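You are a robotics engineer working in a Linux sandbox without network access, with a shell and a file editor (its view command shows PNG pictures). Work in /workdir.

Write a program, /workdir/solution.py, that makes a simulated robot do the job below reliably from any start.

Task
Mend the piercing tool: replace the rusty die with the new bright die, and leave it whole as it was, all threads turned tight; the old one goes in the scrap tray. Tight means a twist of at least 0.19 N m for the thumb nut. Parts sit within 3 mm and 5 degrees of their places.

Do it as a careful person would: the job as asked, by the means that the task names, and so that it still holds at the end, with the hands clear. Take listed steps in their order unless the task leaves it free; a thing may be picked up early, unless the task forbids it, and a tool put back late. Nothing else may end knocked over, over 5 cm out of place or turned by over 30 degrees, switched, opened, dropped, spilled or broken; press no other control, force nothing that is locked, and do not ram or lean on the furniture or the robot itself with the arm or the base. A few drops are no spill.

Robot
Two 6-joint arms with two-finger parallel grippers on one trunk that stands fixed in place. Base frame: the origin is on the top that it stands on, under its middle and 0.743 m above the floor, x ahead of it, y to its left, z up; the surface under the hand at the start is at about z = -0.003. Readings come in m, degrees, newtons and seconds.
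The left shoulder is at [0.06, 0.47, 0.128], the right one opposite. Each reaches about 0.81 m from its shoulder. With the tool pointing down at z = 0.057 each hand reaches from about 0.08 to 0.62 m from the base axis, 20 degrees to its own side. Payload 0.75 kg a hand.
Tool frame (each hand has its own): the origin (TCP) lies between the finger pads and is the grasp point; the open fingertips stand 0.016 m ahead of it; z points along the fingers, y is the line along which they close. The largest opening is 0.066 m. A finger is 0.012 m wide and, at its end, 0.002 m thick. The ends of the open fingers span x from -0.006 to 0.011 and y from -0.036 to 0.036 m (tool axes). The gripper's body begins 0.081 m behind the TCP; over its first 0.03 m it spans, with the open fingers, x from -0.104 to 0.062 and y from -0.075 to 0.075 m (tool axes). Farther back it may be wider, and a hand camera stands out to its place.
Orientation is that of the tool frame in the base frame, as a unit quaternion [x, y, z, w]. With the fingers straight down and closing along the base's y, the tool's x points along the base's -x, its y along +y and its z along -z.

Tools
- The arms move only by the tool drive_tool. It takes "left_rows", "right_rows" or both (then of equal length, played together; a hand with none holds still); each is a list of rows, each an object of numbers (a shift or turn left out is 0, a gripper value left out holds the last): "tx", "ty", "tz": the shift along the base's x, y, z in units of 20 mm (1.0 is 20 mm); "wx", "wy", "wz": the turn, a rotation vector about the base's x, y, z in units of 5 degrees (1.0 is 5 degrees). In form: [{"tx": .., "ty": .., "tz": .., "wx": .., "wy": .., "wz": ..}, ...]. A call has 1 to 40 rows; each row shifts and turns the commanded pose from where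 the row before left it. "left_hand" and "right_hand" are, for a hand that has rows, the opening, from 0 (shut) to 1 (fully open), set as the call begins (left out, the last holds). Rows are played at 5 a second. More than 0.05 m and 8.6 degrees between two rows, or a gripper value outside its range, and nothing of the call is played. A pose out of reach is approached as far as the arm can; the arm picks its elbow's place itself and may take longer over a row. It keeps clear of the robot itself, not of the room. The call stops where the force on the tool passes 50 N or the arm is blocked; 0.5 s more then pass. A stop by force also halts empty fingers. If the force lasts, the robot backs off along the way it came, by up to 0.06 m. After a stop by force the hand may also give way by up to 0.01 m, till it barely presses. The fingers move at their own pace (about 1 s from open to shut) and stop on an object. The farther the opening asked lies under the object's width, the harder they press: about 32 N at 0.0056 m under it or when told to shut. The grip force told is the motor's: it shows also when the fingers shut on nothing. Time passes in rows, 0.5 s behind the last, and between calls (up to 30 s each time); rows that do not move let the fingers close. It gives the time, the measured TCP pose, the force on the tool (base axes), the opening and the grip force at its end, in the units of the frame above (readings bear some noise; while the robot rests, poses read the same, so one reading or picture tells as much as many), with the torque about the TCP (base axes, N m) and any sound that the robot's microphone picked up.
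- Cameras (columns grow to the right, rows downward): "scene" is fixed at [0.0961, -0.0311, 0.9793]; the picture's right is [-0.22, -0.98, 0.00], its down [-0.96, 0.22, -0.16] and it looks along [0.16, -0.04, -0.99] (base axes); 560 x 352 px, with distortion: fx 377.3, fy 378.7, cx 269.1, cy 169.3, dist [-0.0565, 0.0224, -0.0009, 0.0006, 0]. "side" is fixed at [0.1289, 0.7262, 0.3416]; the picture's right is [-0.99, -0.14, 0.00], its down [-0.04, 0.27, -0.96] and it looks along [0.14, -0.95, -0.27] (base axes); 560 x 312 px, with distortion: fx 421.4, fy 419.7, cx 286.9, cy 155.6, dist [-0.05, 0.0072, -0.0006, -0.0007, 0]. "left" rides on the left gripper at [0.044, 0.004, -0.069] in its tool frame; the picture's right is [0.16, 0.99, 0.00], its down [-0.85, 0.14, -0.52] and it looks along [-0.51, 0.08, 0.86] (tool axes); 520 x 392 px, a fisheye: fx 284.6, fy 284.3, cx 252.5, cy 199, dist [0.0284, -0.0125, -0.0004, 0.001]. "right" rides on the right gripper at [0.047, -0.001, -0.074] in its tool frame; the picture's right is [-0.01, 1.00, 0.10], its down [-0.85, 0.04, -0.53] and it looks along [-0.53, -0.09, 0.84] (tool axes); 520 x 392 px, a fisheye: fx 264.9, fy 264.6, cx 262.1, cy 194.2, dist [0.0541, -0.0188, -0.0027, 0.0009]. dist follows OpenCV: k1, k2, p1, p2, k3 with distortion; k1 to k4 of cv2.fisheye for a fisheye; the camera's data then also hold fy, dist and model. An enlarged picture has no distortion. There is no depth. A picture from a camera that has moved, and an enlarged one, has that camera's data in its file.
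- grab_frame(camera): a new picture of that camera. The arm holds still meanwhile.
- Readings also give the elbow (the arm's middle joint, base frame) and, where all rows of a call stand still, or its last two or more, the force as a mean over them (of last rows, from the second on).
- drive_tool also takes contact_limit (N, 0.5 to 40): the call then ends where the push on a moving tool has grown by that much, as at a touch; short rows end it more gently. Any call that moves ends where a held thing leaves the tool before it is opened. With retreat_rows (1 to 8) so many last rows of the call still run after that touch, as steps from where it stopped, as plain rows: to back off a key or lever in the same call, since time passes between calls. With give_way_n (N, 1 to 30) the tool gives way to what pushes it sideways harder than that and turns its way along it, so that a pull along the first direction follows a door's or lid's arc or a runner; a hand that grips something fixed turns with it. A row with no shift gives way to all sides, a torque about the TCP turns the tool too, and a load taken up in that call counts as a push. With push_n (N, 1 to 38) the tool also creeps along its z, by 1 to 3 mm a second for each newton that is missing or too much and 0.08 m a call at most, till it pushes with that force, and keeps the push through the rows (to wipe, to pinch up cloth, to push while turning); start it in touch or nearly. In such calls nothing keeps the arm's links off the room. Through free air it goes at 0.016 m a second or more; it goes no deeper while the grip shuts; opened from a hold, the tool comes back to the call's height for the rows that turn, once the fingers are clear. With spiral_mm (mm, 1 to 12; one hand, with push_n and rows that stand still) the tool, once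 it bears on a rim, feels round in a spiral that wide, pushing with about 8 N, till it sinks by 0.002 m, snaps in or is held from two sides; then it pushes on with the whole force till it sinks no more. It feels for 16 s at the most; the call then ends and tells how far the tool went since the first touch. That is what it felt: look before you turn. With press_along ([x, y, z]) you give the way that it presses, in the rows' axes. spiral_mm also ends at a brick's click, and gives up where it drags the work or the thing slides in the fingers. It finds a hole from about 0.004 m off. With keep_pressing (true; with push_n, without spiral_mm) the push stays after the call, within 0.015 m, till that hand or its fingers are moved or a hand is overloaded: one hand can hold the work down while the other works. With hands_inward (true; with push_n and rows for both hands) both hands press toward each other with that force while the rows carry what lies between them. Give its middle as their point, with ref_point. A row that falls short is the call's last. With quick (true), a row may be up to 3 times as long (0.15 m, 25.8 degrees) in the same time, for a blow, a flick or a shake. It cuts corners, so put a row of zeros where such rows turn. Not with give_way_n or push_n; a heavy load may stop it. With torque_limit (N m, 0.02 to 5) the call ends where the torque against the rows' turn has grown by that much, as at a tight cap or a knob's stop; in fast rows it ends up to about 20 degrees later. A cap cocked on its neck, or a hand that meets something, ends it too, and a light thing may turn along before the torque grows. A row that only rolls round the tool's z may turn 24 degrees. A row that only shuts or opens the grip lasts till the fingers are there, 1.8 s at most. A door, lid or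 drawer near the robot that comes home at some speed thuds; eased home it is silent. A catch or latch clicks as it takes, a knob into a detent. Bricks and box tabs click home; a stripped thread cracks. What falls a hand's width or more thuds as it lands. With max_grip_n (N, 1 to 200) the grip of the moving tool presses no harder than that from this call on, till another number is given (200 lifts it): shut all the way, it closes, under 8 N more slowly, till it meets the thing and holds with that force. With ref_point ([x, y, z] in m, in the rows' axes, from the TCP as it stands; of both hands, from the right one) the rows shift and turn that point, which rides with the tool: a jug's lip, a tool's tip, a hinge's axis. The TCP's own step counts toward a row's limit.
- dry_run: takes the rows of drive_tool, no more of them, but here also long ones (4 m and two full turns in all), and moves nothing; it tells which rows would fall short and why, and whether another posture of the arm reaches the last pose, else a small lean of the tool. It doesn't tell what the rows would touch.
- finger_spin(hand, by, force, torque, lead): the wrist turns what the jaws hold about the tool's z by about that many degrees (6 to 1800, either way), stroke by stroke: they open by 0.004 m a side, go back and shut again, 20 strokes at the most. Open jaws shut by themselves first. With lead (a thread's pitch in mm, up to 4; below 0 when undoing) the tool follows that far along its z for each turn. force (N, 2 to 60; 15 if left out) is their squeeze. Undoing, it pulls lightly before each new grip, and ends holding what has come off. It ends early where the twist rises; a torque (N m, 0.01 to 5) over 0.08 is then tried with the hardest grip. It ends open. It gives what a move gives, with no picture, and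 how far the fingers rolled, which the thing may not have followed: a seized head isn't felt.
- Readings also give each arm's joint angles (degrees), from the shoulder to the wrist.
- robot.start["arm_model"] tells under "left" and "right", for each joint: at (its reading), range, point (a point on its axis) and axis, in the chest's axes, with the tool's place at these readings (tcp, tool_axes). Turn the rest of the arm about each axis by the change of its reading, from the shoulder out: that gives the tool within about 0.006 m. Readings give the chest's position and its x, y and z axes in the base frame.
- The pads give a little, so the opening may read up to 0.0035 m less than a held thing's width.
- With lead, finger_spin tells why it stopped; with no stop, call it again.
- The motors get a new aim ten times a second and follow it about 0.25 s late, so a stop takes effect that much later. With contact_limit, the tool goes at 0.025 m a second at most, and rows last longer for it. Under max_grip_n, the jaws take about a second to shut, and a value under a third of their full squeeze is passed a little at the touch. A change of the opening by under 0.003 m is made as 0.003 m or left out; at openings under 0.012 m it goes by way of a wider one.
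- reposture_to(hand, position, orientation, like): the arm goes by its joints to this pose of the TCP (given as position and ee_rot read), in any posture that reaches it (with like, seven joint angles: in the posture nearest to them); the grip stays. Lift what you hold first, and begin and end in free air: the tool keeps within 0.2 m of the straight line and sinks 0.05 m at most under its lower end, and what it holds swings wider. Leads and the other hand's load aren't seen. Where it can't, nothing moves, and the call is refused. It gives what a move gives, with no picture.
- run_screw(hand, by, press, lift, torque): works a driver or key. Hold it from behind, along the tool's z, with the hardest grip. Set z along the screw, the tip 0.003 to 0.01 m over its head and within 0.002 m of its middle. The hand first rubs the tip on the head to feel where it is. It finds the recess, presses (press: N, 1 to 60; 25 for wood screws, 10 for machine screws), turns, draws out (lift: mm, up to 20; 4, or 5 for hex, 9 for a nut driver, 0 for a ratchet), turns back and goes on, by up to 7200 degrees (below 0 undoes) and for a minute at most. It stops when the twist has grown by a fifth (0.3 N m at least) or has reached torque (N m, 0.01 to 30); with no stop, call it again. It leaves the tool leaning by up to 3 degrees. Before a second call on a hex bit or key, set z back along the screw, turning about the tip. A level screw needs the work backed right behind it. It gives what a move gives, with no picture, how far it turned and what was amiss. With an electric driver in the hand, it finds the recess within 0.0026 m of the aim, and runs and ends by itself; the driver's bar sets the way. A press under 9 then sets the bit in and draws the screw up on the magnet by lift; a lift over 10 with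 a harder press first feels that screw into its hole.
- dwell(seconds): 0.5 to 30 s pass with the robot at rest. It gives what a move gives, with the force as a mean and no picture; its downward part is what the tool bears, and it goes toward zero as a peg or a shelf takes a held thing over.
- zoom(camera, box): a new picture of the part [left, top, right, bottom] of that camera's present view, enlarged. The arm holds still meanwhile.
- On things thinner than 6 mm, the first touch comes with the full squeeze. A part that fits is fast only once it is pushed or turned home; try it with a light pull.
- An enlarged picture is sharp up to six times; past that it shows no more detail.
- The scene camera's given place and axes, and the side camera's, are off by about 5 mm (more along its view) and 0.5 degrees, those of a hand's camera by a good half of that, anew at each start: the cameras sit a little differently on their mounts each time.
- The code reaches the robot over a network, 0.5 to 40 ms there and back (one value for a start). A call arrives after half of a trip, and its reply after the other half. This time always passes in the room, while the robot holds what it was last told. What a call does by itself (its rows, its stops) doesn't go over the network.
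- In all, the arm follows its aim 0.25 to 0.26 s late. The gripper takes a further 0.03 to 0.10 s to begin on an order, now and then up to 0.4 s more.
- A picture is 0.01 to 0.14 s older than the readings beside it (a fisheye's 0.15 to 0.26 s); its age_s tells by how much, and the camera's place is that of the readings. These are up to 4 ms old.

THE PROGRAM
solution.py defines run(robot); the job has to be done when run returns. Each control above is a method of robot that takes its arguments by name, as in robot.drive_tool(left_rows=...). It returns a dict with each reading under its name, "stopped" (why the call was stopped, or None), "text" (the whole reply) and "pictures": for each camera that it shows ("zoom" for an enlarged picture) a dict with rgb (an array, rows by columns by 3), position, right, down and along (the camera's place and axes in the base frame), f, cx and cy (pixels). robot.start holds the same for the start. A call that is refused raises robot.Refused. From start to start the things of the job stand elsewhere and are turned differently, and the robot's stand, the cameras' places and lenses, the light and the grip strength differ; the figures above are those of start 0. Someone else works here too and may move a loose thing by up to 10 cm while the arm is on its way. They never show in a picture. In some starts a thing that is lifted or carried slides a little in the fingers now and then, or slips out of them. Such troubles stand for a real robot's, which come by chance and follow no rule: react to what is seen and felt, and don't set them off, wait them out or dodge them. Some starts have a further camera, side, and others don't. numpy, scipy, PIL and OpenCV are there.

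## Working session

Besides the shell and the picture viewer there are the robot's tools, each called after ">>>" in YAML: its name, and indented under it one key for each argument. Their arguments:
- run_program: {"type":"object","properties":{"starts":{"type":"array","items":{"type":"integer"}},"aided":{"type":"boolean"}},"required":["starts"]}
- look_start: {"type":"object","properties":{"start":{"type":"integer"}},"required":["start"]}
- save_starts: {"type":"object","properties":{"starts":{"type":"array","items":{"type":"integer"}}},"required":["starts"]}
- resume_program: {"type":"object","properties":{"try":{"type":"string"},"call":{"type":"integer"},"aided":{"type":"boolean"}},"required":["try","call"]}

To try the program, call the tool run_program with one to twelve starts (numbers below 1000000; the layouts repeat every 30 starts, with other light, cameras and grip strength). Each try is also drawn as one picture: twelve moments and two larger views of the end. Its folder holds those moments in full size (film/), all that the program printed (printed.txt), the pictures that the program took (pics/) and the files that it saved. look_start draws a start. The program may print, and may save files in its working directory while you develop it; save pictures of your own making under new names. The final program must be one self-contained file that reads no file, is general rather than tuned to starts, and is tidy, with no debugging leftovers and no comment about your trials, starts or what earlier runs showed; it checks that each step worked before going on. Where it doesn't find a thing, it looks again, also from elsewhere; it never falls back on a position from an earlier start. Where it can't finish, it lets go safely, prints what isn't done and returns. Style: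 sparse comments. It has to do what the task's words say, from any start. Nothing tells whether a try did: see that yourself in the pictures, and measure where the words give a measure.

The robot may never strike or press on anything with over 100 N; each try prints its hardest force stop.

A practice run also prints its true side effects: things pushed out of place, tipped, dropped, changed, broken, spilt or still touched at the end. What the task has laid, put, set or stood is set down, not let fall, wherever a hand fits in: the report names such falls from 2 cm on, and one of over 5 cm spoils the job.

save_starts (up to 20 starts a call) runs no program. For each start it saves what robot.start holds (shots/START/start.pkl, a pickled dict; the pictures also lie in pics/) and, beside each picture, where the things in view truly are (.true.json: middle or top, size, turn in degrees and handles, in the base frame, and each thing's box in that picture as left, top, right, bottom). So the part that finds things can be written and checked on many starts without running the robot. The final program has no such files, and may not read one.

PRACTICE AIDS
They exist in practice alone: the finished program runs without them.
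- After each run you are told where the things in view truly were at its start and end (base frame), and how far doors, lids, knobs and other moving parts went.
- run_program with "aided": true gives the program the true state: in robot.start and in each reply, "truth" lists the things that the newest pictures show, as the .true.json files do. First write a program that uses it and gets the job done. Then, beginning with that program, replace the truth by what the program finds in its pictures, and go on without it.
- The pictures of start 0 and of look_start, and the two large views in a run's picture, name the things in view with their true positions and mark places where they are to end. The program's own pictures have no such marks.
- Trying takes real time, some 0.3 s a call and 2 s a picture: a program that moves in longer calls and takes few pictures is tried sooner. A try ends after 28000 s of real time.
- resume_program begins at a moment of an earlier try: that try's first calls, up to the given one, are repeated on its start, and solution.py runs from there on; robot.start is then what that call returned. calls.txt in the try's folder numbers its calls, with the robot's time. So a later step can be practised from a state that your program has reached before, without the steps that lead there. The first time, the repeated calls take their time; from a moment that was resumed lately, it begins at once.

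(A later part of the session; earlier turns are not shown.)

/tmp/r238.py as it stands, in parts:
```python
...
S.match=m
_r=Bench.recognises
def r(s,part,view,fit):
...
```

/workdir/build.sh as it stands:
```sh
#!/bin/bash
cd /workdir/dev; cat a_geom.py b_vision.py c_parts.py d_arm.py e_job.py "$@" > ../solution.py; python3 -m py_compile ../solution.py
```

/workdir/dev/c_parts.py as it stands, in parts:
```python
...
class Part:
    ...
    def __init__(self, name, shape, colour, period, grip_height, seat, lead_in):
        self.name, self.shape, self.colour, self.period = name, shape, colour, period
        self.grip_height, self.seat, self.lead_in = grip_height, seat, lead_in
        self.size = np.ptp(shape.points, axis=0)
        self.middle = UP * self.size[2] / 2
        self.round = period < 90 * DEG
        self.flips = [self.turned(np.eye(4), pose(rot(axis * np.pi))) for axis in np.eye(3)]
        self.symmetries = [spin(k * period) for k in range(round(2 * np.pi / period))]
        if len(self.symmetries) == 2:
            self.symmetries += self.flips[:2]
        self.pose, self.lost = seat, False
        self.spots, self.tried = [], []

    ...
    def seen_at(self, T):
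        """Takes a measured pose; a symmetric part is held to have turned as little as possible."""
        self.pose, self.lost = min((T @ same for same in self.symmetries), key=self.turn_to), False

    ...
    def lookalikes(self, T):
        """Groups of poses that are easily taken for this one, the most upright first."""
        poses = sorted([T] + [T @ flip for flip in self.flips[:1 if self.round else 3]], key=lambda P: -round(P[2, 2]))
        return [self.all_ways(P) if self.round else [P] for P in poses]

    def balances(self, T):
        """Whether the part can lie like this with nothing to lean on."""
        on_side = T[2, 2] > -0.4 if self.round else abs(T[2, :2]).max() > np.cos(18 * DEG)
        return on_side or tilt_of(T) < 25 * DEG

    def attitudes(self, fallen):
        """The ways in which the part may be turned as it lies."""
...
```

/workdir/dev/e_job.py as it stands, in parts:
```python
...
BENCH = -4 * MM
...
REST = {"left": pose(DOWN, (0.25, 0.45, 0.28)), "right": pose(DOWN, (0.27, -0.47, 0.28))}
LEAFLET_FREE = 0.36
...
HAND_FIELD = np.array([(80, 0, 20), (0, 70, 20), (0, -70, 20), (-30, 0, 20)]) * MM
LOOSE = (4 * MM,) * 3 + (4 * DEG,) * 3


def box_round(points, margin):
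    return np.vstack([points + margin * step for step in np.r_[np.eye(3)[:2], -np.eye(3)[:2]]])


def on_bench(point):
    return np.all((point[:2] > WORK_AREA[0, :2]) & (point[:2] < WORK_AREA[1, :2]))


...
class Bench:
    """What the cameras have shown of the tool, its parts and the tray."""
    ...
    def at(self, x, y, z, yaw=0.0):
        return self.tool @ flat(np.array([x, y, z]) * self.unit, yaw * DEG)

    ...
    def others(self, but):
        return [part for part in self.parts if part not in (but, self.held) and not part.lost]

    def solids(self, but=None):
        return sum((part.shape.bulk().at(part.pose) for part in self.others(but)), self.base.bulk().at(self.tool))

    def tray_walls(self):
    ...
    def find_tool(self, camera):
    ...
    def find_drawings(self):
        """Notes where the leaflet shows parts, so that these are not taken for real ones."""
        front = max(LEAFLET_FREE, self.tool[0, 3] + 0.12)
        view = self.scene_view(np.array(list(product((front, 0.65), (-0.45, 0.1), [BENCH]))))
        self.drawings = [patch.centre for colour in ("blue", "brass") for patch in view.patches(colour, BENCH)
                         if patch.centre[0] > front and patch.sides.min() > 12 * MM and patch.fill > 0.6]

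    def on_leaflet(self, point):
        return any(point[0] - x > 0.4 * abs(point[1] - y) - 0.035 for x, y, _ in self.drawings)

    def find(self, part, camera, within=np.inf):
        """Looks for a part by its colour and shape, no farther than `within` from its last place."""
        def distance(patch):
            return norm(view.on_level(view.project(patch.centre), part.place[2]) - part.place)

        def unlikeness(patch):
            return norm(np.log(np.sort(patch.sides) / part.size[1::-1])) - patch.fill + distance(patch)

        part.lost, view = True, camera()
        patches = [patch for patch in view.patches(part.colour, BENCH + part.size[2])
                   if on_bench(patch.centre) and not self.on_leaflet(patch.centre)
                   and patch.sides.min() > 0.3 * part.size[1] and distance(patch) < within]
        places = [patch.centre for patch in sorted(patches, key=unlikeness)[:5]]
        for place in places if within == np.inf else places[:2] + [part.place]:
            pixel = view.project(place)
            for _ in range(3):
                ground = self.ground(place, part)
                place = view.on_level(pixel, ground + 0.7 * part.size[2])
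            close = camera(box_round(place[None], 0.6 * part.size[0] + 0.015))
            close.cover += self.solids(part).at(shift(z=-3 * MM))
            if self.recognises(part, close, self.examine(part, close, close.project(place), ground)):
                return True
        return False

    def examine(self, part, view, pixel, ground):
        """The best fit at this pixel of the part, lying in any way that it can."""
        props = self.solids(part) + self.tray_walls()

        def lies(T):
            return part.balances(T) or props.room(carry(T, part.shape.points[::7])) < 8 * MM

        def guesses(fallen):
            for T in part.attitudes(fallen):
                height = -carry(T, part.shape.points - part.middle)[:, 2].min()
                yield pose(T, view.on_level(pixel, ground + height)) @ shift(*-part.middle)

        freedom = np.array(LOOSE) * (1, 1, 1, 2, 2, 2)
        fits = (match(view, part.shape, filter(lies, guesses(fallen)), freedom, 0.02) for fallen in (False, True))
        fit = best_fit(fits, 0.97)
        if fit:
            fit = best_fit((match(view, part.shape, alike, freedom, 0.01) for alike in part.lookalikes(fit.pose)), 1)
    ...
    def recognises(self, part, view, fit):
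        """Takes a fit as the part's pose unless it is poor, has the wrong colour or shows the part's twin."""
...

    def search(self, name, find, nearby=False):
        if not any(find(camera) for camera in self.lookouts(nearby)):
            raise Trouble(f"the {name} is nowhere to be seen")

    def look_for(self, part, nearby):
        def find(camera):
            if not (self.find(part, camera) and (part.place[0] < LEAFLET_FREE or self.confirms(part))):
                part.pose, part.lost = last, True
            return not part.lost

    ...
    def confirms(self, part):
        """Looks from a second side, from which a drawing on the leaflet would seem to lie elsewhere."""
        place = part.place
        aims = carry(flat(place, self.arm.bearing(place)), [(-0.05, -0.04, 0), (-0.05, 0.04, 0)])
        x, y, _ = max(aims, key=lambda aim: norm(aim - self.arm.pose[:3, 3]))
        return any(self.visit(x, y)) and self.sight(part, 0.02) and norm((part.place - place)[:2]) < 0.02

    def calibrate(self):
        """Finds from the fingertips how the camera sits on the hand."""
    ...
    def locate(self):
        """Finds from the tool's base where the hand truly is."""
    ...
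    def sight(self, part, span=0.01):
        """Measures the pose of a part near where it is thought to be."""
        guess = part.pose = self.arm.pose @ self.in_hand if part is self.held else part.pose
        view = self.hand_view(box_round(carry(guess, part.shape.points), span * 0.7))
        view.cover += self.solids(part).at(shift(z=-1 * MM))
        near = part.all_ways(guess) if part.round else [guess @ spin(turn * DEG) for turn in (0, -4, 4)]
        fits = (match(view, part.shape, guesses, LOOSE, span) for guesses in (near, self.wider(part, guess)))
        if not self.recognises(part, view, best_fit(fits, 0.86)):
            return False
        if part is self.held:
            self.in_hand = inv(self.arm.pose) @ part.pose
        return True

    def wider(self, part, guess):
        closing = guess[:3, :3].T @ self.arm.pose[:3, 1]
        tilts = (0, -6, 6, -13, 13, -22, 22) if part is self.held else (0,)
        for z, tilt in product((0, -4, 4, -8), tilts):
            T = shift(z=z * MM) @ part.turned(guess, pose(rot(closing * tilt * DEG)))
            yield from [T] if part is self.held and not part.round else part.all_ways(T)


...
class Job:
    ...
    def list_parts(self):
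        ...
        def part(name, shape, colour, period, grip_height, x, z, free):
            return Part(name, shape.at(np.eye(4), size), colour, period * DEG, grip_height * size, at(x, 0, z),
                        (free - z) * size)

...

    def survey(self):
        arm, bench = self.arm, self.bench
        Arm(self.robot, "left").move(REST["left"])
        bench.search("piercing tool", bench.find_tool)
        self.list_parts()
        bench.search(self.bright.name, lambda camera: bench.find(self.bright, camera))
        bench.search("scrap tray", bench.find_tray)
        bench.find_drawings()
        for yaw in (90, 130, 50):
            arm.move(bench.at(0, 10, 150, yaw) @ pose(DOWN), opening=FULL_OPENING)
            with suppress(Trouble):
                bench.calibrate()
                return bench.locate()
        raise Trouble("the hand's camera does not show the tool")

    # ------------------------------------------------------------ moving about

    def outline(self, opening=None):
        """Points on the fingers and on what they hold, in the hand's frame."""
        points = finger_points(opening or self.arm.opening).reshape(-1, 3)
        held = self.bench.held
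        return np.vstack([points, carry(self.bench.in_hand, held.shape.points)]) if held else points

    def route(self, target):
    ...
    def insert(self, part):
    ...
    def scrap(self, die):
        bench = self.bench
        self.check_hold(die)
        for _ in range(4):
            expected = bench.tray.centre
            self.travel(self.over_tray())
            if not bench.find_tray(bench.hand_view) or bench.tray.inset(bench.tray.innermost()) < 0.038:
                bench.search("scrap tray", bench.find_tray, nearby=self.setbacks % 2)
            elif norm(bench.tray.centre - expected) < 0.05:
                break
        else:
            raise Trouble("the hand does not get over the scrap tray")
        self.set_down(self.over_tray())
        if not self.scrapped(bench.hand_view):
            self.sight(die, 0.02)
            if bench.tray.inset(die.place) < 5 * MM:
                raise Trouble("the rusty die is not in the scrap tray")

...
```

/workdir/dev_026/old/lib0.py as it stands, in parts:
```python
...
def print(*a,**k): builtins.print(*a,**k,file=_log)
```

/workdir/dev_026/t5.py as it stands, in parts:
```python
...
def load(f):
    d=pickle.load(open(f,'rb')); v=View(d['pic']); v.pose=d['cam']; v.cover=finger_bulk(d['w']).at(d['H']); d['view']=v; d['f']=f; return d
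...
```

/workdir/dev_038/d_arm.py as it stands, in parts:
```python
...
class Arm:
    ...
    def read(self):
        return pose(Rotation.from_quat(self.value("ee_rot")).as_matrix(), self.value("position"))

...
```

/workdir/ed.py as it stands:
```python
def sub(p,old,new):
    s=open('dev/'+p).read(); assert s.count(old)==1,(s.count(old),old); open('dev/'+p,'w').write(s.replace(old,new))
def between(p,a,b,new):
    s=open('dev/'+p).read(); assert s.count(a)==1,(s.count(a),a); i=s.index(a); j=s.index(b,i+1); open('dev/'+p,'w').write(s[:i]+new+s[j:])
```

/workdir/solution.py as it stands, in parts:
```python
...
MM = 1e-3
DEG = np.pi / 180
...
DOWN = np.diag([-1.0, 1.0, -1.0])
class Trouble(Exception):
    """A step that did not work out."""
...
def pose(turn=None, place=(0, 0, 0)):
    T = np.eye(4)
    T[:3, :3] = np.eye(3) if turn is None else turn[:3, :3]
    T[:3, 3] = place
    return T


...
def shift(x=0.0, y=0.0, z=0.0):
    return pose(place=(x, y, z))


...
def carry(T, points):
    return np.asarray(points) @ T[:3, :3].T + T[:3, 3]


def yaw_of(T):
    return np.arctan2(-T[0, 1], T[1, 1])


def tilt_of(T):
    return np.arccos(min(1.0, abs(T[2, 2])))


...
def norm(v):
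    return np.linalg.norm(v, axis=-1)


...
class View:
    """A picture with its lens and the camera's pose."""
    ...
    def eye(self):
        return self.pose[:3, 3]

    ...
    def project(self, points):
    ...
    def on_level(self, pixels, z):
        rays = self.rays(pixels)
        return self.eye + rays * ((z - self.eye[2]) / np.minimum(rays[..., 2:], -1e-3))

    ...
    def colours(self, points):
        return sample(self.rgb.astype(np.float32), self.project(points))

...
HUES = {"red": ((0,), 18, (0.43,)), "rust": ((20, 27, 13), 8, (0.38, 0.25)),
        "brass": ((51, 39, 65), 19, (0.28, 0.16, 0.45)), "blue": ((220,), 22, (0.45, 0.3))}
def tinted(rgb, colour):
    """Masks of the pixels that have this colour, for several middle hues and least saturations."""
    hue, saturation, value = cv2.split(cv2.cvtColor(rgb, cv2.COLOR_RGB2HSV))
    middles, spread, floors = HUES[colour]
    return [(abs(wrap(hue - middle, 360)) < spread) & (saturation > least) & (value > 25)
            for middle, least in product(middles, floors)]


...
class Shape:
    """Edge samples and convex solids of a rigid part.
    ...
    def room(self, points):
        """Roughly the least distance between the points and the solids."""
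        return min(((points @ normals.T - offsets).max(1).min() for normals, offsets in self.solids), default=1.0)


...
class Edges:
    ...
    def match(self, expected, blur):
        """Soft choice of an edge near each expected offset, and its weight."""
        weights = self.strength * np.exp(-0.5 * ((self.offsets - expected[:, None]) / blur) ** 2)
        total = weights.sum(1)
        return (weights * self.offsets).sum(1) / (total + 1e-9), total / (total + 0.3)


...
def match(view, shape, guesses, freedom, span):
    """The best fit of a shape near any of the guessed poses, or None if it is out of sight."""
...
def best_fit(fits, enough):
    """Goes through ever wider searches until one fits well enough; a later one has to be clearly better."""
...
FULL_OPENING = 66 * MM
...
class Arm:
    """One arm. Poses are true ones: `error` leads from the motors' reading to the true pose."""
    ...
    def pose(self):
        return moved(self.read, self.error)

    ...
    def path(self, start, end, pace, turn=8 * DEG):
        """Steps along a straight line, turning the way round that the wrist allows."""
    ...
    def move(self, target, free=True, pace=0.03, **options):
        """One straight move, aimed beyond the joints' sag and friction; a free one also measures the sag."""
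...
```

```bash
cd /workdir && cp -r dev dev_041 && python3 - <<'E'
from ed import sub,between
between('e_job.py','    def find(self, part, camera, within=np.inf):','    def search(self, name, find','''    def find(self, part, camera, within=np.inf):
        """Looks for a part by its colour and shape, no farther than `within` from its last place."""
        def distance(patch):
            return norm(view.on_level(view.project(patch.centre), part.place[2]) - part.place)

        def unlikeness(patch):
            return norm(np.log(np.sort(patch.sides) / part.size[1::-1])) - patch.fill + distance(patch)

        def close_look(place):
            pixel = view.project(place)
            for _ in range(3):
                ground = self.ground(place, part)
                place = view.on_level(pixel, ground + 0.7 * part.size[2])
            close = camera(box_round(place[None], 0.6 * part.size[0] + 0.015))
            close.cover += self.solids(part).at(shift(z=-3 * MM))
            fit = self.examine(part, close, close.project(place), ground)
            return fit if self.credible(part, close, fit) else None

        part.lost, view = True, camera()
        patches = [patch for patch in view.patches(part.colour, BENCH + part.size[2])
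                   if on_bench(patch.centre) and not self.on_leaflet(patch.centre)
                   and patch.sides.min() > 0.3 * part.size[1] and distance(patch) < within]
        places = [patch.centre for patch in sorted(patches, key=unlikeness)[:5]]
        fit = best_fit(map(close_look, places if within == np.inf else places[:2] + [part.place]), CLEAR)
        if fit:
            part.seen_at(fit.pose)
            part.clear = fit.share > CLEAR
        return fit is not None

    def examine(self, part, view, pixel, ground):
        """The best fit at this pixel of the part, lying in any way that it can."""
        props = self.solids(part) + self.tray_walls()
        freedom = np.array(LOOSE) * (1, 1, 1, 2, 2, 2)

        def resting(T):
            height = -carry(T, part.shape.points - part.middle)[:, 2].min()
            return pose(T, view.on_level(pixel, ground + height)) @ shift(*-part.middle)

        def best(fallen):
            def lies(T):
                return part.balances(T, fallen) or props.room(carry(T, part.shape.points[::7])) < 8 * MM

            fit = match(view, part.shape, filter(lies, map(resting, part.attitudes(fallen))), freedom, 0.02)
            groups = part.lookalikes(fit.pose) if fit else []
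            fit = best_fit((match(view, part.shape, guesses, freedom, 0.01) for guesses in groups), 1)
            return fit if fit and lies(fit.pose) else None

        return best_fit(map(best, (False, True)), 0.97)

    def credible(self, part, view, fit):
        """Whether a fit is good enough, has the part's colour and does not show the part's twin."""
        if not fit or fit.share < (0.65 if fit.pose[2, 2] > 0.8 else 0.6):
            return False
        middle = carry(fit.pose, part.middle)
        inside, around = (view.colours(middle + reach * (fit.edges.points - middle)) for reach in (0.5, 1.4))
        colour = np.median(inside, 0)
        if part.colour == ("bright" if colour.min() < 0.68 * colour.max() else "rust"):
            return False
        if part.colour in HUES and fit.share < 0.85 and np.any(tinted(inside[None], part.colour), 0).mean() < 0.4:
            return False
        if part.colour == "bright" and part.lost and tilt_of(fit.pose) > 25 * DEG:
            if np.percentile(inside, 75) < 1.3 * np.median(around):
                return False
        return all(norm(middle - twin.place) > part.size[2] for twin in self.others(part) if twin.period == part.period)

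''')
sub('e_job.py','''            if not (self.find(part, camera) and (part.place[0] < LEAFLET_FREE or self.confirms(part))):
''','''            if not (self.find(part, camera) and (part.clear and part.place[0] < LEAFLET_FREE or self.confirms(part))):
''')
sub('e_job.py','''        """Looks from a second side, from which a drawing on the leaflet would seem to lie elsewhere."""''',
'''        """Looks from a second side, from which a drawing or a chance likeness would not be at the same place."""''')
sub('e_job.py','''        fits = (match(view, part.shape, guesses, LOOSE, span) for guesses in (near, self.wider(part, guess)))
        if not self.recognises(part, view, best_fit(fits, 0.86)):
            return False
''','''        fits = (match(view, part.shape, guesses, LOOSE, span) for guesses in (near, self.wider(part, guess)))
        fit = best_fit(fits, 0.86)
        if not self.credible(part, view, fit):
            return False
        part.seen_at(fit.pose)
''')
sub('e_job.py','''LOOSE = (4 * MM,) * 3 + (4 * DEG,) * 3
''','''LOOSE = (4 * MM,) * 3 + (4 * DEG,) * 3
CLEAR = 0.75
''')
sub('e_job.py','''        bench.search(self.bright.name, lambda camera: bench.find(self.bright, camera))
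        bench.search("scrap tray", bench.find_tray)
        bench.find_drawings()
''','''        bench.find_drawings()
        bench.search(self.bright.name, lambda camera: bench.find(self.bright, camera))
        self.bright.lost = not self.bright.clear
        bench.search("scrap tray", bench.find_tray)
''')
sub('c_parts.py','''    def balances(self, T):
        """Whether the part can lie like this with nothing to lean on."""
        on_side = T[2, 2] > -0.4 if self.round else abs(T[2, :2]).max() > np.cos(18 * DEG)
        return on_side or tilt_of(T) < 25 * DEG
''','''    def balances(self, T, fallen):
        """Whether the part can lie like this with nothing to lean on."""
        on_side = T[2, 2] > -0.4 if self.round else abs(T[2, :2]).max() > np.cos(18 * DEG)
        return on_side or (tilt_of(T) < 25 * DEG and (T[2, 2] < 0 or not fallen))
''')
sub('c_parts.py','''        self.pose, self.lost = seat, False
''','''        self.pose, self.lost, self.clear = seat, False, True
''')
E
./build.sh; awk 'length>120{print FNR": "length}' solution.py; grep -n "recognises\|balances" dev/*.py; sed -i 's/Bench.recognises/Bench.credible/g' /tmp/r238.py; python3 /tmp/r238.py | grep -v match
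echo; grep -h "find_drawings" runs/0{38,40}*/log.txt | awk '{print $4,$NF}' | sort | uniq -c; cat dev/z_drop.py; ls dev
```

```text
dev/c_parts.py:160:    def balances(self, T, fallen):
dev/e_job.py:185:                return part.balances(T, fallen) or props.room(carry(T, part.shape.points[::7])) < 8 * MM
dev/t19.py:35:    ok=B.recognises(part,v,F)
dev/t20.py:6:    guesses=list(guesses); F=_m(view,shape,guesses,*a); print('  ',len(guesses),desc(F,b) if F else None, part.balances(F.pose) if F else '')
dev/t30.py:10:    t=time.time(); F=B.examine(j.rusty,v,v.project(P[0].centre+.007),BENCH); print(run,len(P),desc(F,st['bench']),B.recognises(j.rusty,v,F),time.time()-t)
True 0.001057595280233475 [ 0.25  -0.214 -0.004]
recognises True 0.8232758620689655
True [ 0.044 -0.277 -0.001]
recognises True 0.8232758620689655
True [ 0.044 -0.277 -0.   ]
recognises True 0.782608695652174
True [ 0.044 -0.277 -0.   ]
[[-0.118 -0.965  0.233 -0.115]
 [-0.993  0.115 -0.028  0.052]
 [ 0.    -0.235 -0.972  1.162]
 [ 0.     0.     0.     1.   ]] [4749.3 4749.3]

      1 0 False
      1 1 False
      3 10 False
      3 11 False
      1 14 False
      2 2 False
      1 3 False
      3 5 False
      3 7 False
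      2 8 False
      4 9 False


_travel=Job.travel; _rng=None; _dropped=set()
def travel(self,target,**k):
    global _rng
    p=self.bench.held
    if _rng is None: _rng=np.random.default_rng(int(self.bench.unit*1e9))
    if p and p.name not in _dropped:
        _dropped.add(p.name); up,over=self.route(target); a=self.arm
        a.move(up,pace=.012); f=_rng.uniform(0,.6); mid=pose(up,up[:3,3]*(1-f)+f*over[:3,3])@lean(_rng.uniform(-6,6)*DEG)
        if a.spans(mid): a.move(shift(z=.005)@mid)
        log('!! TROUBLE made: let fall',p.name,loc(a.pose)); a.wait(opening=a.opening+.008); a.shut(); raise Trouble('test')
    _travel(self,target,**k)
Job.travel=travel
Job.put_on_nuts=lambda s:None; Job.inspect=lambda s:None
a_geom.py
b_vision.py
ba.py
c_parts.py
d_arm.py
dbg.py
e_job.py
nutviews.pkl
old
t10.py
t11.py
t12.py
t13.py
t14.py
t15.py
t16.py
t17.py
t18.py
t19.py
t20.py
t21.py
t22.py
t23.py
t24.py
t25.py
t26.py
t27.py
t28.py
t29.py
t30.py
t31.py
t32.py
t5.py
t6.py
t7.py
t8.py
t9.py
w.py
z_drop.py
z_log.py
z_res.py
```

```bash
cd /workdir && python3 - <<'E'
from ed import sub,between
between('e_job.py','    def survey(self):','    # ------------------------------------------------------------ moving about','''    def survey(self):
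        bench, die = self.bench, self.bright
        Arm(self.robot, "left").move(REST["left"])
        bench.search("piercing tool", bench.find_tool)
        self.list_parts()
        bench.search(die.name, lambda camera: bench.find(die, camera))
        bench.search("scrap tray", bench.find_tray)
        bench.find_drawings()
        self.take_bearings()
        if not die.clear or bench.on_leaflet(die.place):
            die.lost = not bench.confirms(die)

    def take_bearings(self):
        for yaw in (90, 130, 50):
            self.arm.move(self.bench.at(0, 10, 150, yaw) @ pose(DOWN), opening=FULL_OPENING)
            with suppress(Trouble):
                self.bench.calibrate()
                return self.bench.locate()
        raise Trouble("the hand's camera does not show the tool")

''')
E
./build.sh; cat > dev/t33.py <<'E'
import sys,json,glob,os
sys.path.insert(0,'/workdir')
import numpy as np
from PIL import Image
from multiprocessing import Pool
import solution as S
from solution import *
cv2.setNumThreads(1)
def one(d):
    fs=sorted(glob.glob(d+'/pics/*_zoom.png'))[:8]
    def V(f):
        j=json.load(open(f[:-3]+'json')); j['rgb']=np.array(Image.open(f).convert('RGB')); return View(j)
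    if len(fs)<4: return
    vs=[V(f) for f in fs]
    if any(v.eye[2]<.6 for v in vs[:4]) or abs(vs[0].focal[0]-vs[2].focal[0])>1 or vs[3].focal[0]<2*vs[2].focal[0]: return
    b=Bench.__new__(Bench); b.tool=b.tray=b.held=b.in_hand=None; b.unit,b.base,b.parts,b.drawings=MM,Shape(),[],[]
    it=iter(vs)
    if not b.find_tool(lambda p=None:next(it)): return d,'notool'
    j=Job.__new__(Job); j.bench=b; j.list_parts(); v=vs[3]; v.cover+=b.solids(j.bright).at(shift(z=-3*MM)); j.bright.lost=True
    F=b.examine(j.bright,v,np.array([v.width,v.height])/2,BENCH)
    if not F: return d,'none'
    return d,round(F.share,2),round(np.arccos(F.pose[2,2])/DEG),round(yaw_of(F.pose)/DEG),b.credible(j.bright,v,F)
ds={}
for d in sorted(glob.glob('/workdir/runs/0*_start*')):
    if os.path.isdir(d+'/pics') and int(os.path.basename(d)[:3])>=15: ds[d.split('start')[1]]=d
with Pool(4) as p: R=[r for r in p.map(one,list(ds.values())) if r]
ok=[r for r in R if len(r)>2]
print(len(R),[r for r in R if len(r)==2]); print('share pct',np.percentile([r[1] for r in ok],[0,5,25,50])); print([(r[0][14:],)+r[1:] for r in ok if r[1]<.82 or r[2]>6 or not r[4]])
E
OMP_NUM_THREADS=1 OPENBLAS_NUM_THREADS=1 timeout 560 python3 dev/t33.py
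```

```text
123 []
share pct [0.36  0.761 0.83  0.88 ]
[('017_start4', np.float64(0.88), 8, 174, True), ('019_start70', np.float64(0.99), 7, 136, True), ('019_start73', np.float64(0.93), 10, 172, True), ('018_start84', np.float64(0.98), 8, -110, True), ('019_start87', np.float64(0.95), 13, 149, True), ('019_start75', np.float64(0.8), 2, -58, True), ('019_start82', np.float64(0.8), 3, -66, True), ('028_start92', np.float64(0.99), 7, -46, True), ('023_start129', np.float64(0.78), 2, -107, True), ('023_start133', np.float64(0.94), 10, 172, True), ('023_start135', np.float64(0.81), 2, -58, True), ('023_start137', np.float64(0.81), 2, -43, True), ('026_start156', np.float64(0.75), 1, -15, True), ('026_start166', np.float64(0.78), 1, -55, True), ('026_start172', np.float64(0.78), 4, -66, True), ('028_start103', np.float64(0.95), 7, 172, True), ('035_start190', np.float64(0.99), 7, 137, True), ('029_start192', np.float64(0.97), 8, -64, True), ('029_start198', np.float64(0.77), 2, -160, True), ('029_start202', np.float64(0.81), 2, -65, True), ('035_start1005', np.float64(0.77), 2, -58, True), ('035_start1051', np.float64(0.36), 10, 88, False), ('035_start1092', np.float64(0.8), 4, -65, True), ('038_start1000', np.float64(0.91), 9, 137, True), ('038_start1002', np.float64(0.7), 174, -178, True), ('038_start1003', np.float64(0.85), 7, 173, True), ('038_start1007', np.float64(0.76), 1, -44, True), ('038_start1008', np.float64(0.7), 2, -160, True), ('039_start212', np.float64(1.0), 7, -46, True), ('039_start218', np.float64(0.81), 1, 42, True), ('040_start223', np.float64(0.98), 9, 172, True), ('040_start224', np.float64(0.78), 4, 6, True), ('040_start227', np.float64(0.75), 1, -43, True), ('040_start230', np.float64(0.97), 7, 174, True), ('040_start232', np.float64(0.75), 2, -64,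 True), ('041_start235', np.float64(0.79), 2, -137, True), ('041_start236', np.float64(0.91), 10, 102, True), ('041_start239', np.float64(0.81), 2, 115, True), ('041_start300', np.float64(0.77), 2, 168, True), ('041_start424', np.float64(0.98), 8, 174, True)]
```

```bash
cd /workdir && python3 - <<'E'
from ed import sub,between
sub('e_job.py','''        bench, die = self.bench, self.bright
        Arm(self.robot, "left").move(REST["left"])
        bench.search("piercing tool", bench.find_tool)
        self.list_parts()
        bench.search(die.name, lambda camera: bench.find(die, camera))
''','''        bench = self.bench
        Arm(self.robot, "left").move(REST["left"])
        bench.search("piercing tool", bench.find_tool)
        self.list_parts()
        die = self.bright
        bench.search(die.name, lambda camera: bench.find(die, camera))
''')
E
./build.sh; for r in 035_start1051 038_start1002 038_start1008; do grep -m2 "find bright" runs/$r/log.txt | cut -c1-150; done; python3 mont.py m1.png 3 0.8 $(for r in 035_start1051 038_start1002 038_start1008 040_start227 040_start232 026_start156; do ls runs/$r/pics/*zoom.png | sed -n 4p; done)
```

```text
   7     4   find bright die True 0.89/228 h1.00 g1 0.0s [   5.1 -142.5   -2.4] yaw -177.0 tilt 7.8
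   8     6   find bright die True 0.93/223 h1.00 g1 0.0s [ 100.  -191.9  -11.6] yaw 24.8 tilt 10.1
 667   848   find bright die True 0.86/196 h1.00 g1 0.1s [ 94.4 -84.3  17.1] yaw -6.7 tilt 89.5
   7     5   find bright die True 0.69/259 h1.00 g1 0.0s [161.6 123.1  -0.6] yaw -74.7 tilt 1.5
 449   539   find bright die True 0.82/228 h1.00 g1 0.1s [138.9  94.1  -1.5] yaw -69.1 tilt 2.1
```

View /workdir/m1.png

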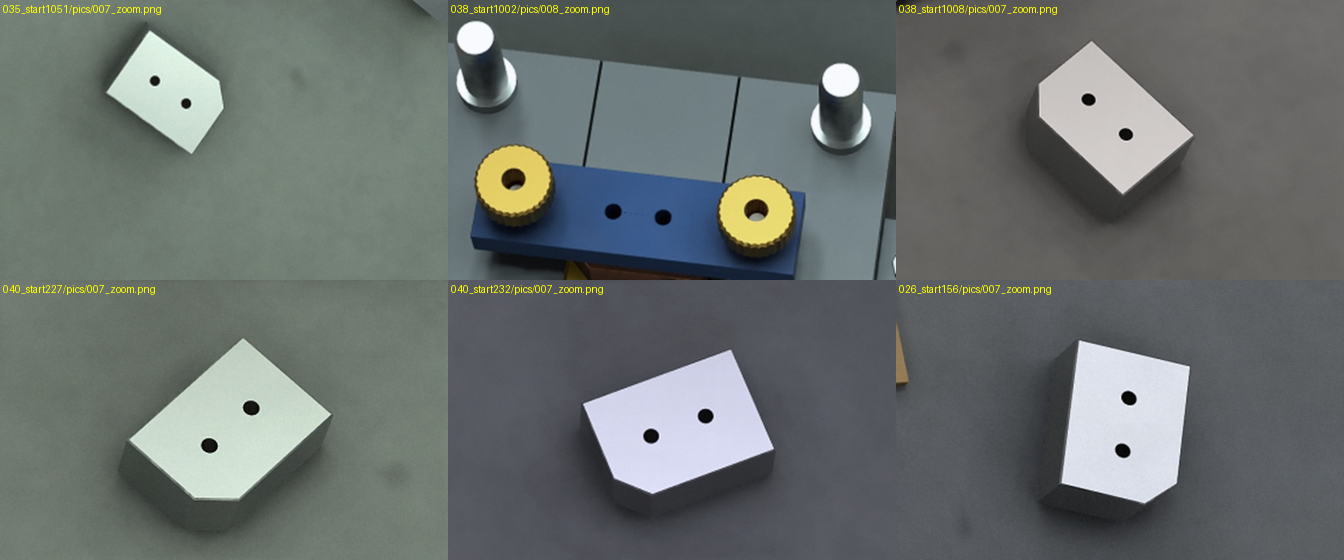

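```bash
cd /workdir && python3 - <<'E'
import glob,re
rows=[]
for f in sorted(glob.glob('runs/0[34]*/log.txt')):
    L=open(f).read().split('\n')
    for i,l in enumerate(L):
        m=re.search(r'find (.*?) True (\d\.\d+)/(\d+) .*tilt (\S+)',l)
        if m:
            nxt=next((x for x in L[i+1:] if 'sight '+m[1] in x),'')
            n=re.search(r'(True|False) (\d\.\d+)',nxt)
            rows.append((m[1][-10:],float(m[2]),int(m[3]),round(float(m[4])),n and (n[1]=='True'),n and float(n[2]),f[5:-8]))
print(len(rows))
print('few:',[(r[0],)+r[1:6] for r in rows if r[2]<160])
print('weak:',[(r[0],)+r[1:6] for r in rows if r[2]>=160 and r[1]<=.75])
E
```

```text
170
few: [('pper plate', 1.0, 48, 1, True, 0.99), ('bright die', 0.86, 136, 90, True, 0.93), ('rusty die', 0.62, 123, 90, True, 0.81), (' thumb nut', 0.85, 34, 90, False, 0.12), (' thumb nut', 0.78, 31, 91, False, 0.33), (' thumb nut', 0.67, 134, 1, False, 0.14), (' thumb nut', 0.67, 130, 0, False, 0.1), ('bright die', 0.62, 105, 93, False, 0.23), ('bright die', 0.62, 98, 111, False, 0.23), ('bright die', 0.61, 98, 111, False, 0.47), ('bright die', 0.67, 96, 68, False, 0.43), ('bright die', 0.64, 98, 111, False, 0.35), ('bright die', 0.62, 104, 87, False, 0.48), ('bright die', 0.64, 98, 111, False, 0.48), ('bright die', 0.68, 80, 68, False, 0.27), ('pper plate', 0.97, 144, 1, True, 1.0)]
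weak: [('pper plate', 0.75, 198, 68, True, 1.0), ('pper plate', 0.69, 211, 65, False, 0.58), (' thumb nut', 0.7, 449, 87, True, 0.66), (' thumb nut', 0.73, 441, 89, True, 0.74), (' thumb nut', 0.74, 448, 89, True, 0.71), ('rusty die', 0.74, 194, 90, True, 0.71), (' thumb nut', 0.74, 432, 47, True, 0.73), (' thumb nut', 0.74, 438, 92, True, 0.83), ('pper plate', 0.71, 239, 9, True, 1.0), ('bright die', 0.69, 259, 2, True, 0.86), ('rusty die', 0.7, 262, 90, True, 0.87), (' thumb nut', 0.73, 438, 90, False, 0.0), (' thumb nut', 0.74, 438, 90, False, 0.0), (' thumb nut', 0.72, 306, 90, True, 0.81), (' thumb nut', 0.75, 434, 90, False, 0.0), (' thumb nut', 0.72, 309, 90, True, 0.83), ('bright die', 0.75, 243, 1, True, 0.89), ('bright die', 0.75, 243, 2, True, 0.82)]
```

```bash
cd /workdir && python3 - <<'E'
from ed import sub,between
sub('e_job.py','''            return fit if self.credible(part, close, fit) else None
''','''            if not self.credible(part, close, fit):
                return None
            fit.share *= min(1.0, len(fit.weights) / FULL_SIGHT)
            return fit
''')
sub('e_job.py','''CLEAR = 0.75
''','''# A find is clear if so great a share of so many edge samples is met.
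CLEAR, FULL_SIGHT = 0.72, 170
''')
E
./build.sh; awk 'length>120{print FNR": "length}' solution.py; python3 /tmp/r238.py | grep -v match | head -7; ./build.sh z_log.py
```

```text
True 0.001057595280233475 [ 0.25  -0.214 -0.004]
recognises True 0.8232758620689655
True [ 0.044 -0.277 -0.001]
recognises True 0.8232758620689655
True [ 0.044 -0.277 -0.   ]
recognises True 0.782608695652174
True [ 0.044 -0.277 -0.   ]
```

>>> run_program:
  starts: [238,1008,362,267,268,298,240,252,257,258,262,255]

```text
start 238: the program ran to its end; ended at 633 s after 632 calls; force stops 0; side effects: none; picture: runs/042_start238/film.png
truly, at the start (base frame, m): bright die middle [0.052, -0.272, 0.008], turned -157.0 degrees; stripper plate middle [0.259, -0.211, 0.043], turned -96.0 degrees; thumb nut middle [0.263, -0.168, 0.057], turned -96.0 degrees; thumb nut middle [0.254, -0.253, 0.058], turned -125.0 degrees; rusty die middle [0.259, -0.211, 0.027], turned -96.0 degrees; scrap tray top [0.162, -0.087, 0.002], turned -104.0 degrees; tool leaflet middle [0.492, -0.282, 0.134], turned -86.0 degrees; die bench bin middle [0.684, 0.307, 0.026], turned -62.0 degrees
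truly, at the end (base frame, m): bright die middle [0.259, -0.21, 0.027], turned -96.0 degrees; stripper plate middle [0.259, -0.211, 0.043], turned -96.0 degrees; thumb nut middle [0.263, -0.168, 0.057], turned -41.0 degrees; thumb nut middle [0.254, -0.253, 0.057], turned -51.0 degrees; rusty die middle [0.159, -0.106, 0.012], turned -104.0 degrees; scrap tray top [0.162, -0.087, 0.002], turned -104.0 degrees; tool leaflet middle [0.492, -0.282, 0.134], turned -86.0 degrees
Done: the bright die is fitted, both nuts are tight and the rusty die is in the scrap tray.

start 1008: the program ran to its end; ended at 695 s after 677 calls; force stops 0; side effects: none; picture: runs/042_start1008/film.png
truly, at the start (base frame, m): bright die middle [0.44, -0.303, 0.004], turned -160.0 degrees; stripper plate middle [0.303, -0.151, 0.037], turned -85.0 degrees; thumb nut middle [0.299, -0.111, 0.052], turned -42.0 degrees; thumb nut middle [0.306, -0.191, 0.052], turned -18.0 degrees; rusty die middle [0.303, -0.151, 0.022], turned -85.0 degrees; scrap tray top [0.208, 0.095, -0.001], turned -98.0 degrees; die bench bin middle [0.611, 0.444, 0.023], turned -120.0 degrees; tool leaflet middle [0.603, -0.132, 0.136], turned -86.0 degrees
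truly, at the end (base frame, m): bright die middle [0.303, -0.151, 0.022], turned -85.0 degrees; stripper plate middle [0.303, -0.151, 0.037], turned -85.0 degrees; thumb nut middle [0.299, -0.111, 0.051], turned -64.0 degrees; thumb nut middle [0.306, -0.191, 0.051], turned -50.0 degrees; rusty die middle [0.206, 0.079, 0.009], turned -106.0 degrees; scrap tray top [0.208, 0.095, -0.001], turned -98.0 degrees; die bench bin middle [0.611, 0.444, 0.023], turned -120.0 degrees
Done: the bright die is fitted, both nuts are tight and the rusty die is in the scrap tray.

start 362: the program ran to its end; ended at 683 s after 669 calls; force stops 0; side effects: none; picture: runs/042_start362/film.png
truly, at the start (base frame, m): bright die middle [0.164, -0.032, 0.007], turned -46.0 degrees; stripper plate middle [0.233, -0.061, 0.039], turned -96.0 degrees; thumb nut middle [0.238, -0.021, 0.053], turned -96.0 degrees; thumb nut middle [0.229, -0.101, 0.053], turned 107.0 degrees; rusty die middle [0.233, -0.061, 0.024], turned -96.0 degrees; scrap tray top [0.129, 0.149, 0.001], turned -95.0 degrees; tool leaflet middle [0.522, -0.206, 0.128], turned -115.0 degrees; scrap tray middle [0.129, 0.149, 0.012], turned -95.0 degrees
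truly, at the end (base frame, m): bright die middle [0.233, -0.061, 0.024], turned -96.0 degrees; stripper plate middle [0.233, -0.061, 0.039], turned -96.0 degrees; thumb nut middle [0.238, -0.021, 0.053], turned 107.0 degrees; thumb nut middle [0.229, -0.101, 0.053], turned -33.0 degrees; rusty die middle [0.127, 0.153, 0.01], turned -97.0 degrees; scrap tray top [0.13, 0.151, 0.001], turned -95.0 degrees; tool leaflet middle [0.522, -0.206, 0.128], turned -115.0 degrees; scrap tray middle [0.13, 0.151, 0.012], turned -95.0 degrees
Done: the bright die is fitted, both nuts are tight and the rusty die is in the scrap tray.

start 267: the program ran to its end; ended at 964 s after 893 calls; force stops 0; side effects: none; picture: runs/042_start267/film.png
truly, at the start (base frame, m): bright die middle [0.017, -0.134, 0.004], turned 149.0 degrees; stripper plate middle [0.154, -0.06, 0.037], turned -93.0 degrees; thumb nut middle [0.156, -0.02, 0.05], turned -93.0 degrees; thumb nut middle [0.152, -0.099, 0.052], turned -35.0 degrees; rusty die middle [0.154, -0.06, 0.022], turned -93.0 degrees; scrap tray top [0.179, 0.195, -0.001], turned -100.0 degrees; tool leaflet middle [0.351, -0.094, 0.118], turned -88.0 degrees; scrap tray middle [0.179, 0.195, 0.009], turned -100.0 degrees
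truly, at the end (base frame, m): bright die middle [0.154, -0.06, 0.022], turned -93.0 degrees; stripper plate middle [0.154, -0.059, 0.037], turned -93.0 degrees; thumb nut middle [0.156, -0.02, 0.05], turned 73.0 degrees; thumb nut middle [0.152, -0.099, 0.05], turned -180.0 degrees; rusty die middle [0.179, 0.191, 0.008], turned -101.0 degrees; scrap tray top [0.18, 0.199, -0.001], turned -100.0 degrees; die bench bin middle [0.52, 0.484, 0.024], turned -83.0 degrees; scrap tray middle [0.18, 0.199, 0.009], turned -100.0 degrees; tool leaflet middle [0.351, -0.094, 0.118], turned -88.0 degrees
Done: the bright die is fitted, both nuts are tight and the rusty die is in the scrap tray.

start 268: the program ran to its end; ended at 636 s after 637 calls; force stops 0; side effects: none; picture: runs/042_start268/film.png
truly, at the start (base frame, m): bright die middle [0.052, -0.272, 0.008], turned -157.0 degrees; stripper plate middle [0.259, -0.211, 0.043], turned -96.0 degrees; thumb nut middle [0.263, -0.168, 0.057], turned -96.0 degrees; thumb nut middle [0.254, -0.253, 0.058], turned -125.0 degrees; rusty die middle [0.259, -0.211, 0.027], turned -96.0 degrees; scrap tray top [0.162, -0.087, 0.002], turned -104.0 degrees; tool leaflet middle [0.492, -0.282, 0.134], turned -86.0 degrees; die bench bin middle [0.684, 0.306, 0.026], turned -62.0 degrees
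truly, at the end (base frame, m): bright die middle [0.259, -0.21, 0.027], turned -96.0 degrees; stripper plate middle [0.259, -0.211, 0.043], turned -96.0 degrees; thumb nut middle [0.263, -0.168, 0.057], turned -39.0 degrees; thumb nut middle [0.254, -0.253, 0.057], turned -33.0 degrees; rusty die middle [0.162, -0.1, 0.012], turned -106.0 degrees; scrap tray top [0.162, -0.087, 0.002], turned -104.0 degrees; tool leaflet middle [0.492, -0.282, 0.134], turned -86.0 degrees
Done: the bright die is fitted, both nuts are tight and the rusty die is in the scrap tray.

start 298: the program ran to its end; ended at 644 s after 663 calls; force stops 0; side effects: none; picture: runs/042_start298/film.png
truly, at the start (base frame, m): bright die middle [0.052, -0.272, 0.008], turned -157.0 degrees; stripper plate middle [0.259, -0.211, 0.043], turned -96.0 degrees; thumb nut middle [0.263, -0.168, 0.057], turned -96.0 degrees; thumb nut middle [0.254, -0.253, 0.058], turned -125.0 degrees; rusty die middle [0.259, -0.211, 0.027], turned -96.0 degrees; scrap tray top [0.162, -0.087, 0.002], turned -104.0 degrees; tool leaflet middle [0.492, -0.282, 0.134], turned -86.0 degrees; scrap tray middle [0.162, -0.087, 0.013], turned -104.0 degrees; die bench bin middle [0.684, 0.306, 0.026], turned -62.0 degrees
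truly, at the end (base frame, m): bright die middle [0.259, -0.21, 0.027], turned -96.0 degrees; stripper plate middle [0.259, -0.21, 0.043], turned -96.0 degrees; thumb nut middle [0.263, -0.168, 0.057], turned -40.0 degrees; thumb nut middle [0.254, -0.253, 0.057], turned -39.0 degrees; rusty die middle [0.148, -0.108, 0.012], turned -78.0 degrees; scrap tray top [0.162, -0.087, 0.002], turned -104.0 degrees; tool leaflet middle [0.492, -0.282, 0.134], turned -86.0 degrees
Done: the bright die is fitted, both nuts are tight and the rusty die is in the scrap tray.

start 240: the program ran to its end; ended at 760 s after 700 calls; force stops 0; side effects: none; picture: runs/042_start240/film.png
truly, at the start (base frame, m): bright die middle [0.409, -0.205, 0.006], turned 168.0 degrees; stripper plate middle [0.293, -0.108, 0.039], turned -94.0 degrees; thumb nut middle [0.296, -0.068, 0.052], turned -94.0 degrees; thumb nut middle [0.29, -0.147, 0.054], turned 5.0 degrees; rusty die middle [0.293, -0.108, 0.024], turned -94.0 degrees; scrap tray top [0.233, 0.076, 0.001], turned -131.0 degrees; scrap tray middle [0.233, 0.076, 0.012], turned -131.0 degrees; tool leaflet middle [0.607, -0.159, 0.138], turned -101.0 degrees
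truly, at the end (base frame, m): bright die middle [0.294, -0.107, 0.024], turned -94.0 degrees; stripper plate middle [0.294, -0.107, 0.039], turned -95.0 degrees; thumb nut middle [0.296, -0.068, 0.052], turned -36.0 degrees; thumb nut middle [0.29, -0.147, 0.052], turned 91.0 degrees; rusty die middle [0.221, 0.061, 0.01], turned -106.0 degrees; scrap tray top [0.233, 0.076, 0.001], turned -131.0 degrees
Done: the bright die is fitted, both nuts are tight and the rusty die is in the scrap tray.

start 252: the program ran to its end; ended at 797 s after 779 calls; force stops 0; side effects: none; picture: runs/042_start252/film.png
truly, at the start (base frame, m): bright die middle [0.013, -0.187, 0.007], turned -64.0 degrees; stripper plate middle [0.217, -0.074, 0.041], turned -88.0 degrees; thumb nut middle [0.215, -0.032, 0.057], turned -173.0 degrees; thumb nut middle [0.218, -0.116, 0.055], turned -88.0 degrees; rusty die middle [0.217, -0.074, 0.025], turned -88.0 degrees; scrap tray top [0.215, 0.169, 0.001], turned -67.0 degrees; scrap tray middle [0.215, 0.169, 0.011], turned -67.0 degrees; tool leaflet middle [0.57, -0.145, 0.134], turned -87.0 degrees
truly, at the end (base frame, m): bright die middle [0.217, -0.074, 0.025], turned -88.0 degrees; stripper plate middle [0.217, -0.074, 0.041], turned -88.0 degrees; thumb nut middle [0.215, -0.032, 0.055], turned 149.0 degrees; thumb nut middle [0.218, -0.116, 0.055], turned 178.0 degrees; rusty die middle [0.217, 0.153, 0.01], turned -104.0 degrees; scrap tray top [0.215, 0.169, 0.001], turned -67.0 degrees; scrap tray middle [0.215, 0.169, 0.011], turned -67.0 degrees; die bench bin middle [0.535, 0.525, 0.026], turned -26.0 degrees
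Done: the bright die is fitted, both nuts are tight and the rusty die is in the scrap tray.

start 257: the program ran to its end; ended at 704 s after 694 calls; force stops 0; side effects: none; picture: runs/042_start257/film.png
truly, at the start (base frame, m): bright die middle [0.389, -0.23, 0.003], turned -43.0 degrees; stripper plate middle [0.211, -0.143, 0.037], turned -89.0 degrees; thumb nut middle [0.211, -0.102, 0.051], turned 29.0 degrees; thumb nut middle [0.212, -0.185, 0.051], turned -89.0 degrees; rusty die middle [0.211, -0.143, 0.021], turned -89.0 degrees; scrap tray top [0.151, 0.112, -0.002], turned -107.0 degrees; die bench bin middle [0.543, 0.439, 0.022], turned -120.0 degrees; tool leaflet middle [0.568, -0.13, 0.117], turned -92.0 degrees
truly, at the end (base frame, m): bright die middle [0.212, -0.143, 0.021], turned -89.0 degrees; stripper plate middle [0.211, -0.143, 0.037], turned -89.0 degrees; thumb nut middle [0.211, -0.102, 0.051], turned 161.0 degrees; thumb nut middle [0.212, -0.185, 0.051], turned 48.0 degrees; rusty die middle [0.15, 0.092, 0.007], turned -100.0 degrees; scrap tray top [0.151, 0.112, -0.002], turned -107.0 degrees; die bench bin middle [0.543, 0.439, 0.022], turned -120.0 degrees; scrap tray middle [0.151, 0.112, 0.009], turned -107.0 degrees
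Done: the bright die is fitted, both nuts are tight and the rusty die is in the scrap tray.

start 258: the program ran to its end; ended at 662 s after 661 calls; force stops 0; side effects: none; picture: runs/042_start258/film.png
truly, at the start (base frame, m): bright die middle [0.44, -0.302, 0.004], turned -160.0 degrees; stripper plate middle [0.303, -0.151, 0.037], turned -85.0 degrees; thumb nut middle [0.299, -0.111, 0.052], turned -42.0 degrees; thumb nut middle [0.306, -0.191, 0.052], turned -18.0 degrees; rusty die middle [0.303, -0.151, 0.022], turned -85.0 degrees; scrap tray top [0.208, 0.095, -0.001], turned -98.0 degrees; die bench bin middle [0.611, 0.444, 0.023], turned -120.0 degrees; tool leaflet middle [0.603, -0.132, 0.136], turned -86.0 degrees
truly, at the end (base frame, m): bright die middle [0.303, -0.151, 0.022], turned -85.0 degrees; stripper plate middle [0.303, -0.151, 0.037], turned -85.0 degrees; thumb nut middle [0.299, -0.111, 0.051], turned -47.0 degrees; thumb nut middle [0.306, -0.191, 0.051], turned -58.0 degrees; rusty die middle [0.207, 0.084, 0.009], turned -105.0 degrees; scrap tray top [0.208, 0.095, -0.001], turned -98.0 degrees
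Done: the bright die is fitted, both nuts are tight and the rusty die is in the scrap tray.

start 262: the program ran to its end; ended at 729 s after 683 calls; force stops 0; side effects: none; picture: runs/042_start262/film.png
truly, at the start (base frame, m): bright die middle [0.454, -0.1, 0.005], turned -65.0 degrees; stripper plate middle [0.299, -0.165, 0.04], turned -89.0 degrees; thumb nut middle [0.298, -0.123, 0.055], turned -159.0 degrees; thumb nut middle [0.299, -0.208, 0.055], turned 22.0 degrees; rusty die middle [0.299, -0.165, 0.024], turned -89.0 degrees; scrap tray top [0.241, 0.021, -0.001], turned -110.0 degrees; die bench bin middle [0.667, 0.377, 0.026], turned -102.0 degrees; tool leaflet middle [0.643, -0.247, 0.12], turned -85.0 degrees
truly, at the end (base frame, m): bright die middle [0.299, -0.165, 0.024], turned -89.0 degrees; stripper plate middle [0.299, -0.165, 0.04], turned -89.0 degrees; thumb nut middle [0.298, -0.123, 0.054], turned -42.0 degrees; thumb nut middle [0.299, -0.208, 0.054], turned 92.0 degrees; rusty die middle [0.235, 0.006, 0.009], turned -111.0 degrees; scrap tray top [0.241, 0.021, -0.001], turned -110.0 degrees
Done: the bright die is fitted, both nuts are tight and the rusty die is in the scrap tray.

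start 255: the program ran to its end; ended at 905 s after 853 calls; force stops 0; side effects: none; picture: runs/042_start255/film.png
truly, at the start (base frame, m): bright die middle [0.426, -0.286, 0.002], turned -58.0 degrees; stripper plate middle [0.32, -0.156, 0.036], turned -85.0 degrees; thumb nut middle [0.316, -0.115, 0.052], turned 33.0 degrees; thumb nut middle [0.323, -0.198, 0.052], turned 46.0 degrees; rusty die middle [0.32, -0.156, 0.021], turned -85.0 degrees; scrap tray top [0.197, 0.103, -0.004], turned -73.0 degrees; scrap tray middle [0.197, 0.103, 0.007], turned -73.0 degrees; tool leaflet middle [0.549, -0.074, 0.121], turned -78.0 degrees
truly, at the end (base frame, m): bright die middle [0.319, -0.156, 0.021], turned -85.0 degrees; stripper plate middle [0.32, -0.156, 0.036], turned -85.0 degrees; thumb nut middle [0.316, -0.115, 0.05], turned 167.0 degrees; thumb nut middle [0.323, -0.198, 0.05], turned 77.0 degrees; rusty die middle [0.206, 0.081, 0.006], turned -104.0 degrees; scrap tray top [0.197, 0.103, -0.004], turned -73.0 degrees; die bench bin middle [0.589, 0.476, 0.021], turned -61.0 degrees; scrap tray middle [0.197, 0.103, 0.007], turned -73.0 degrees
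Done: the bright die is fitted, both nuts are tight and the rusty die is in the scrap tray.
```

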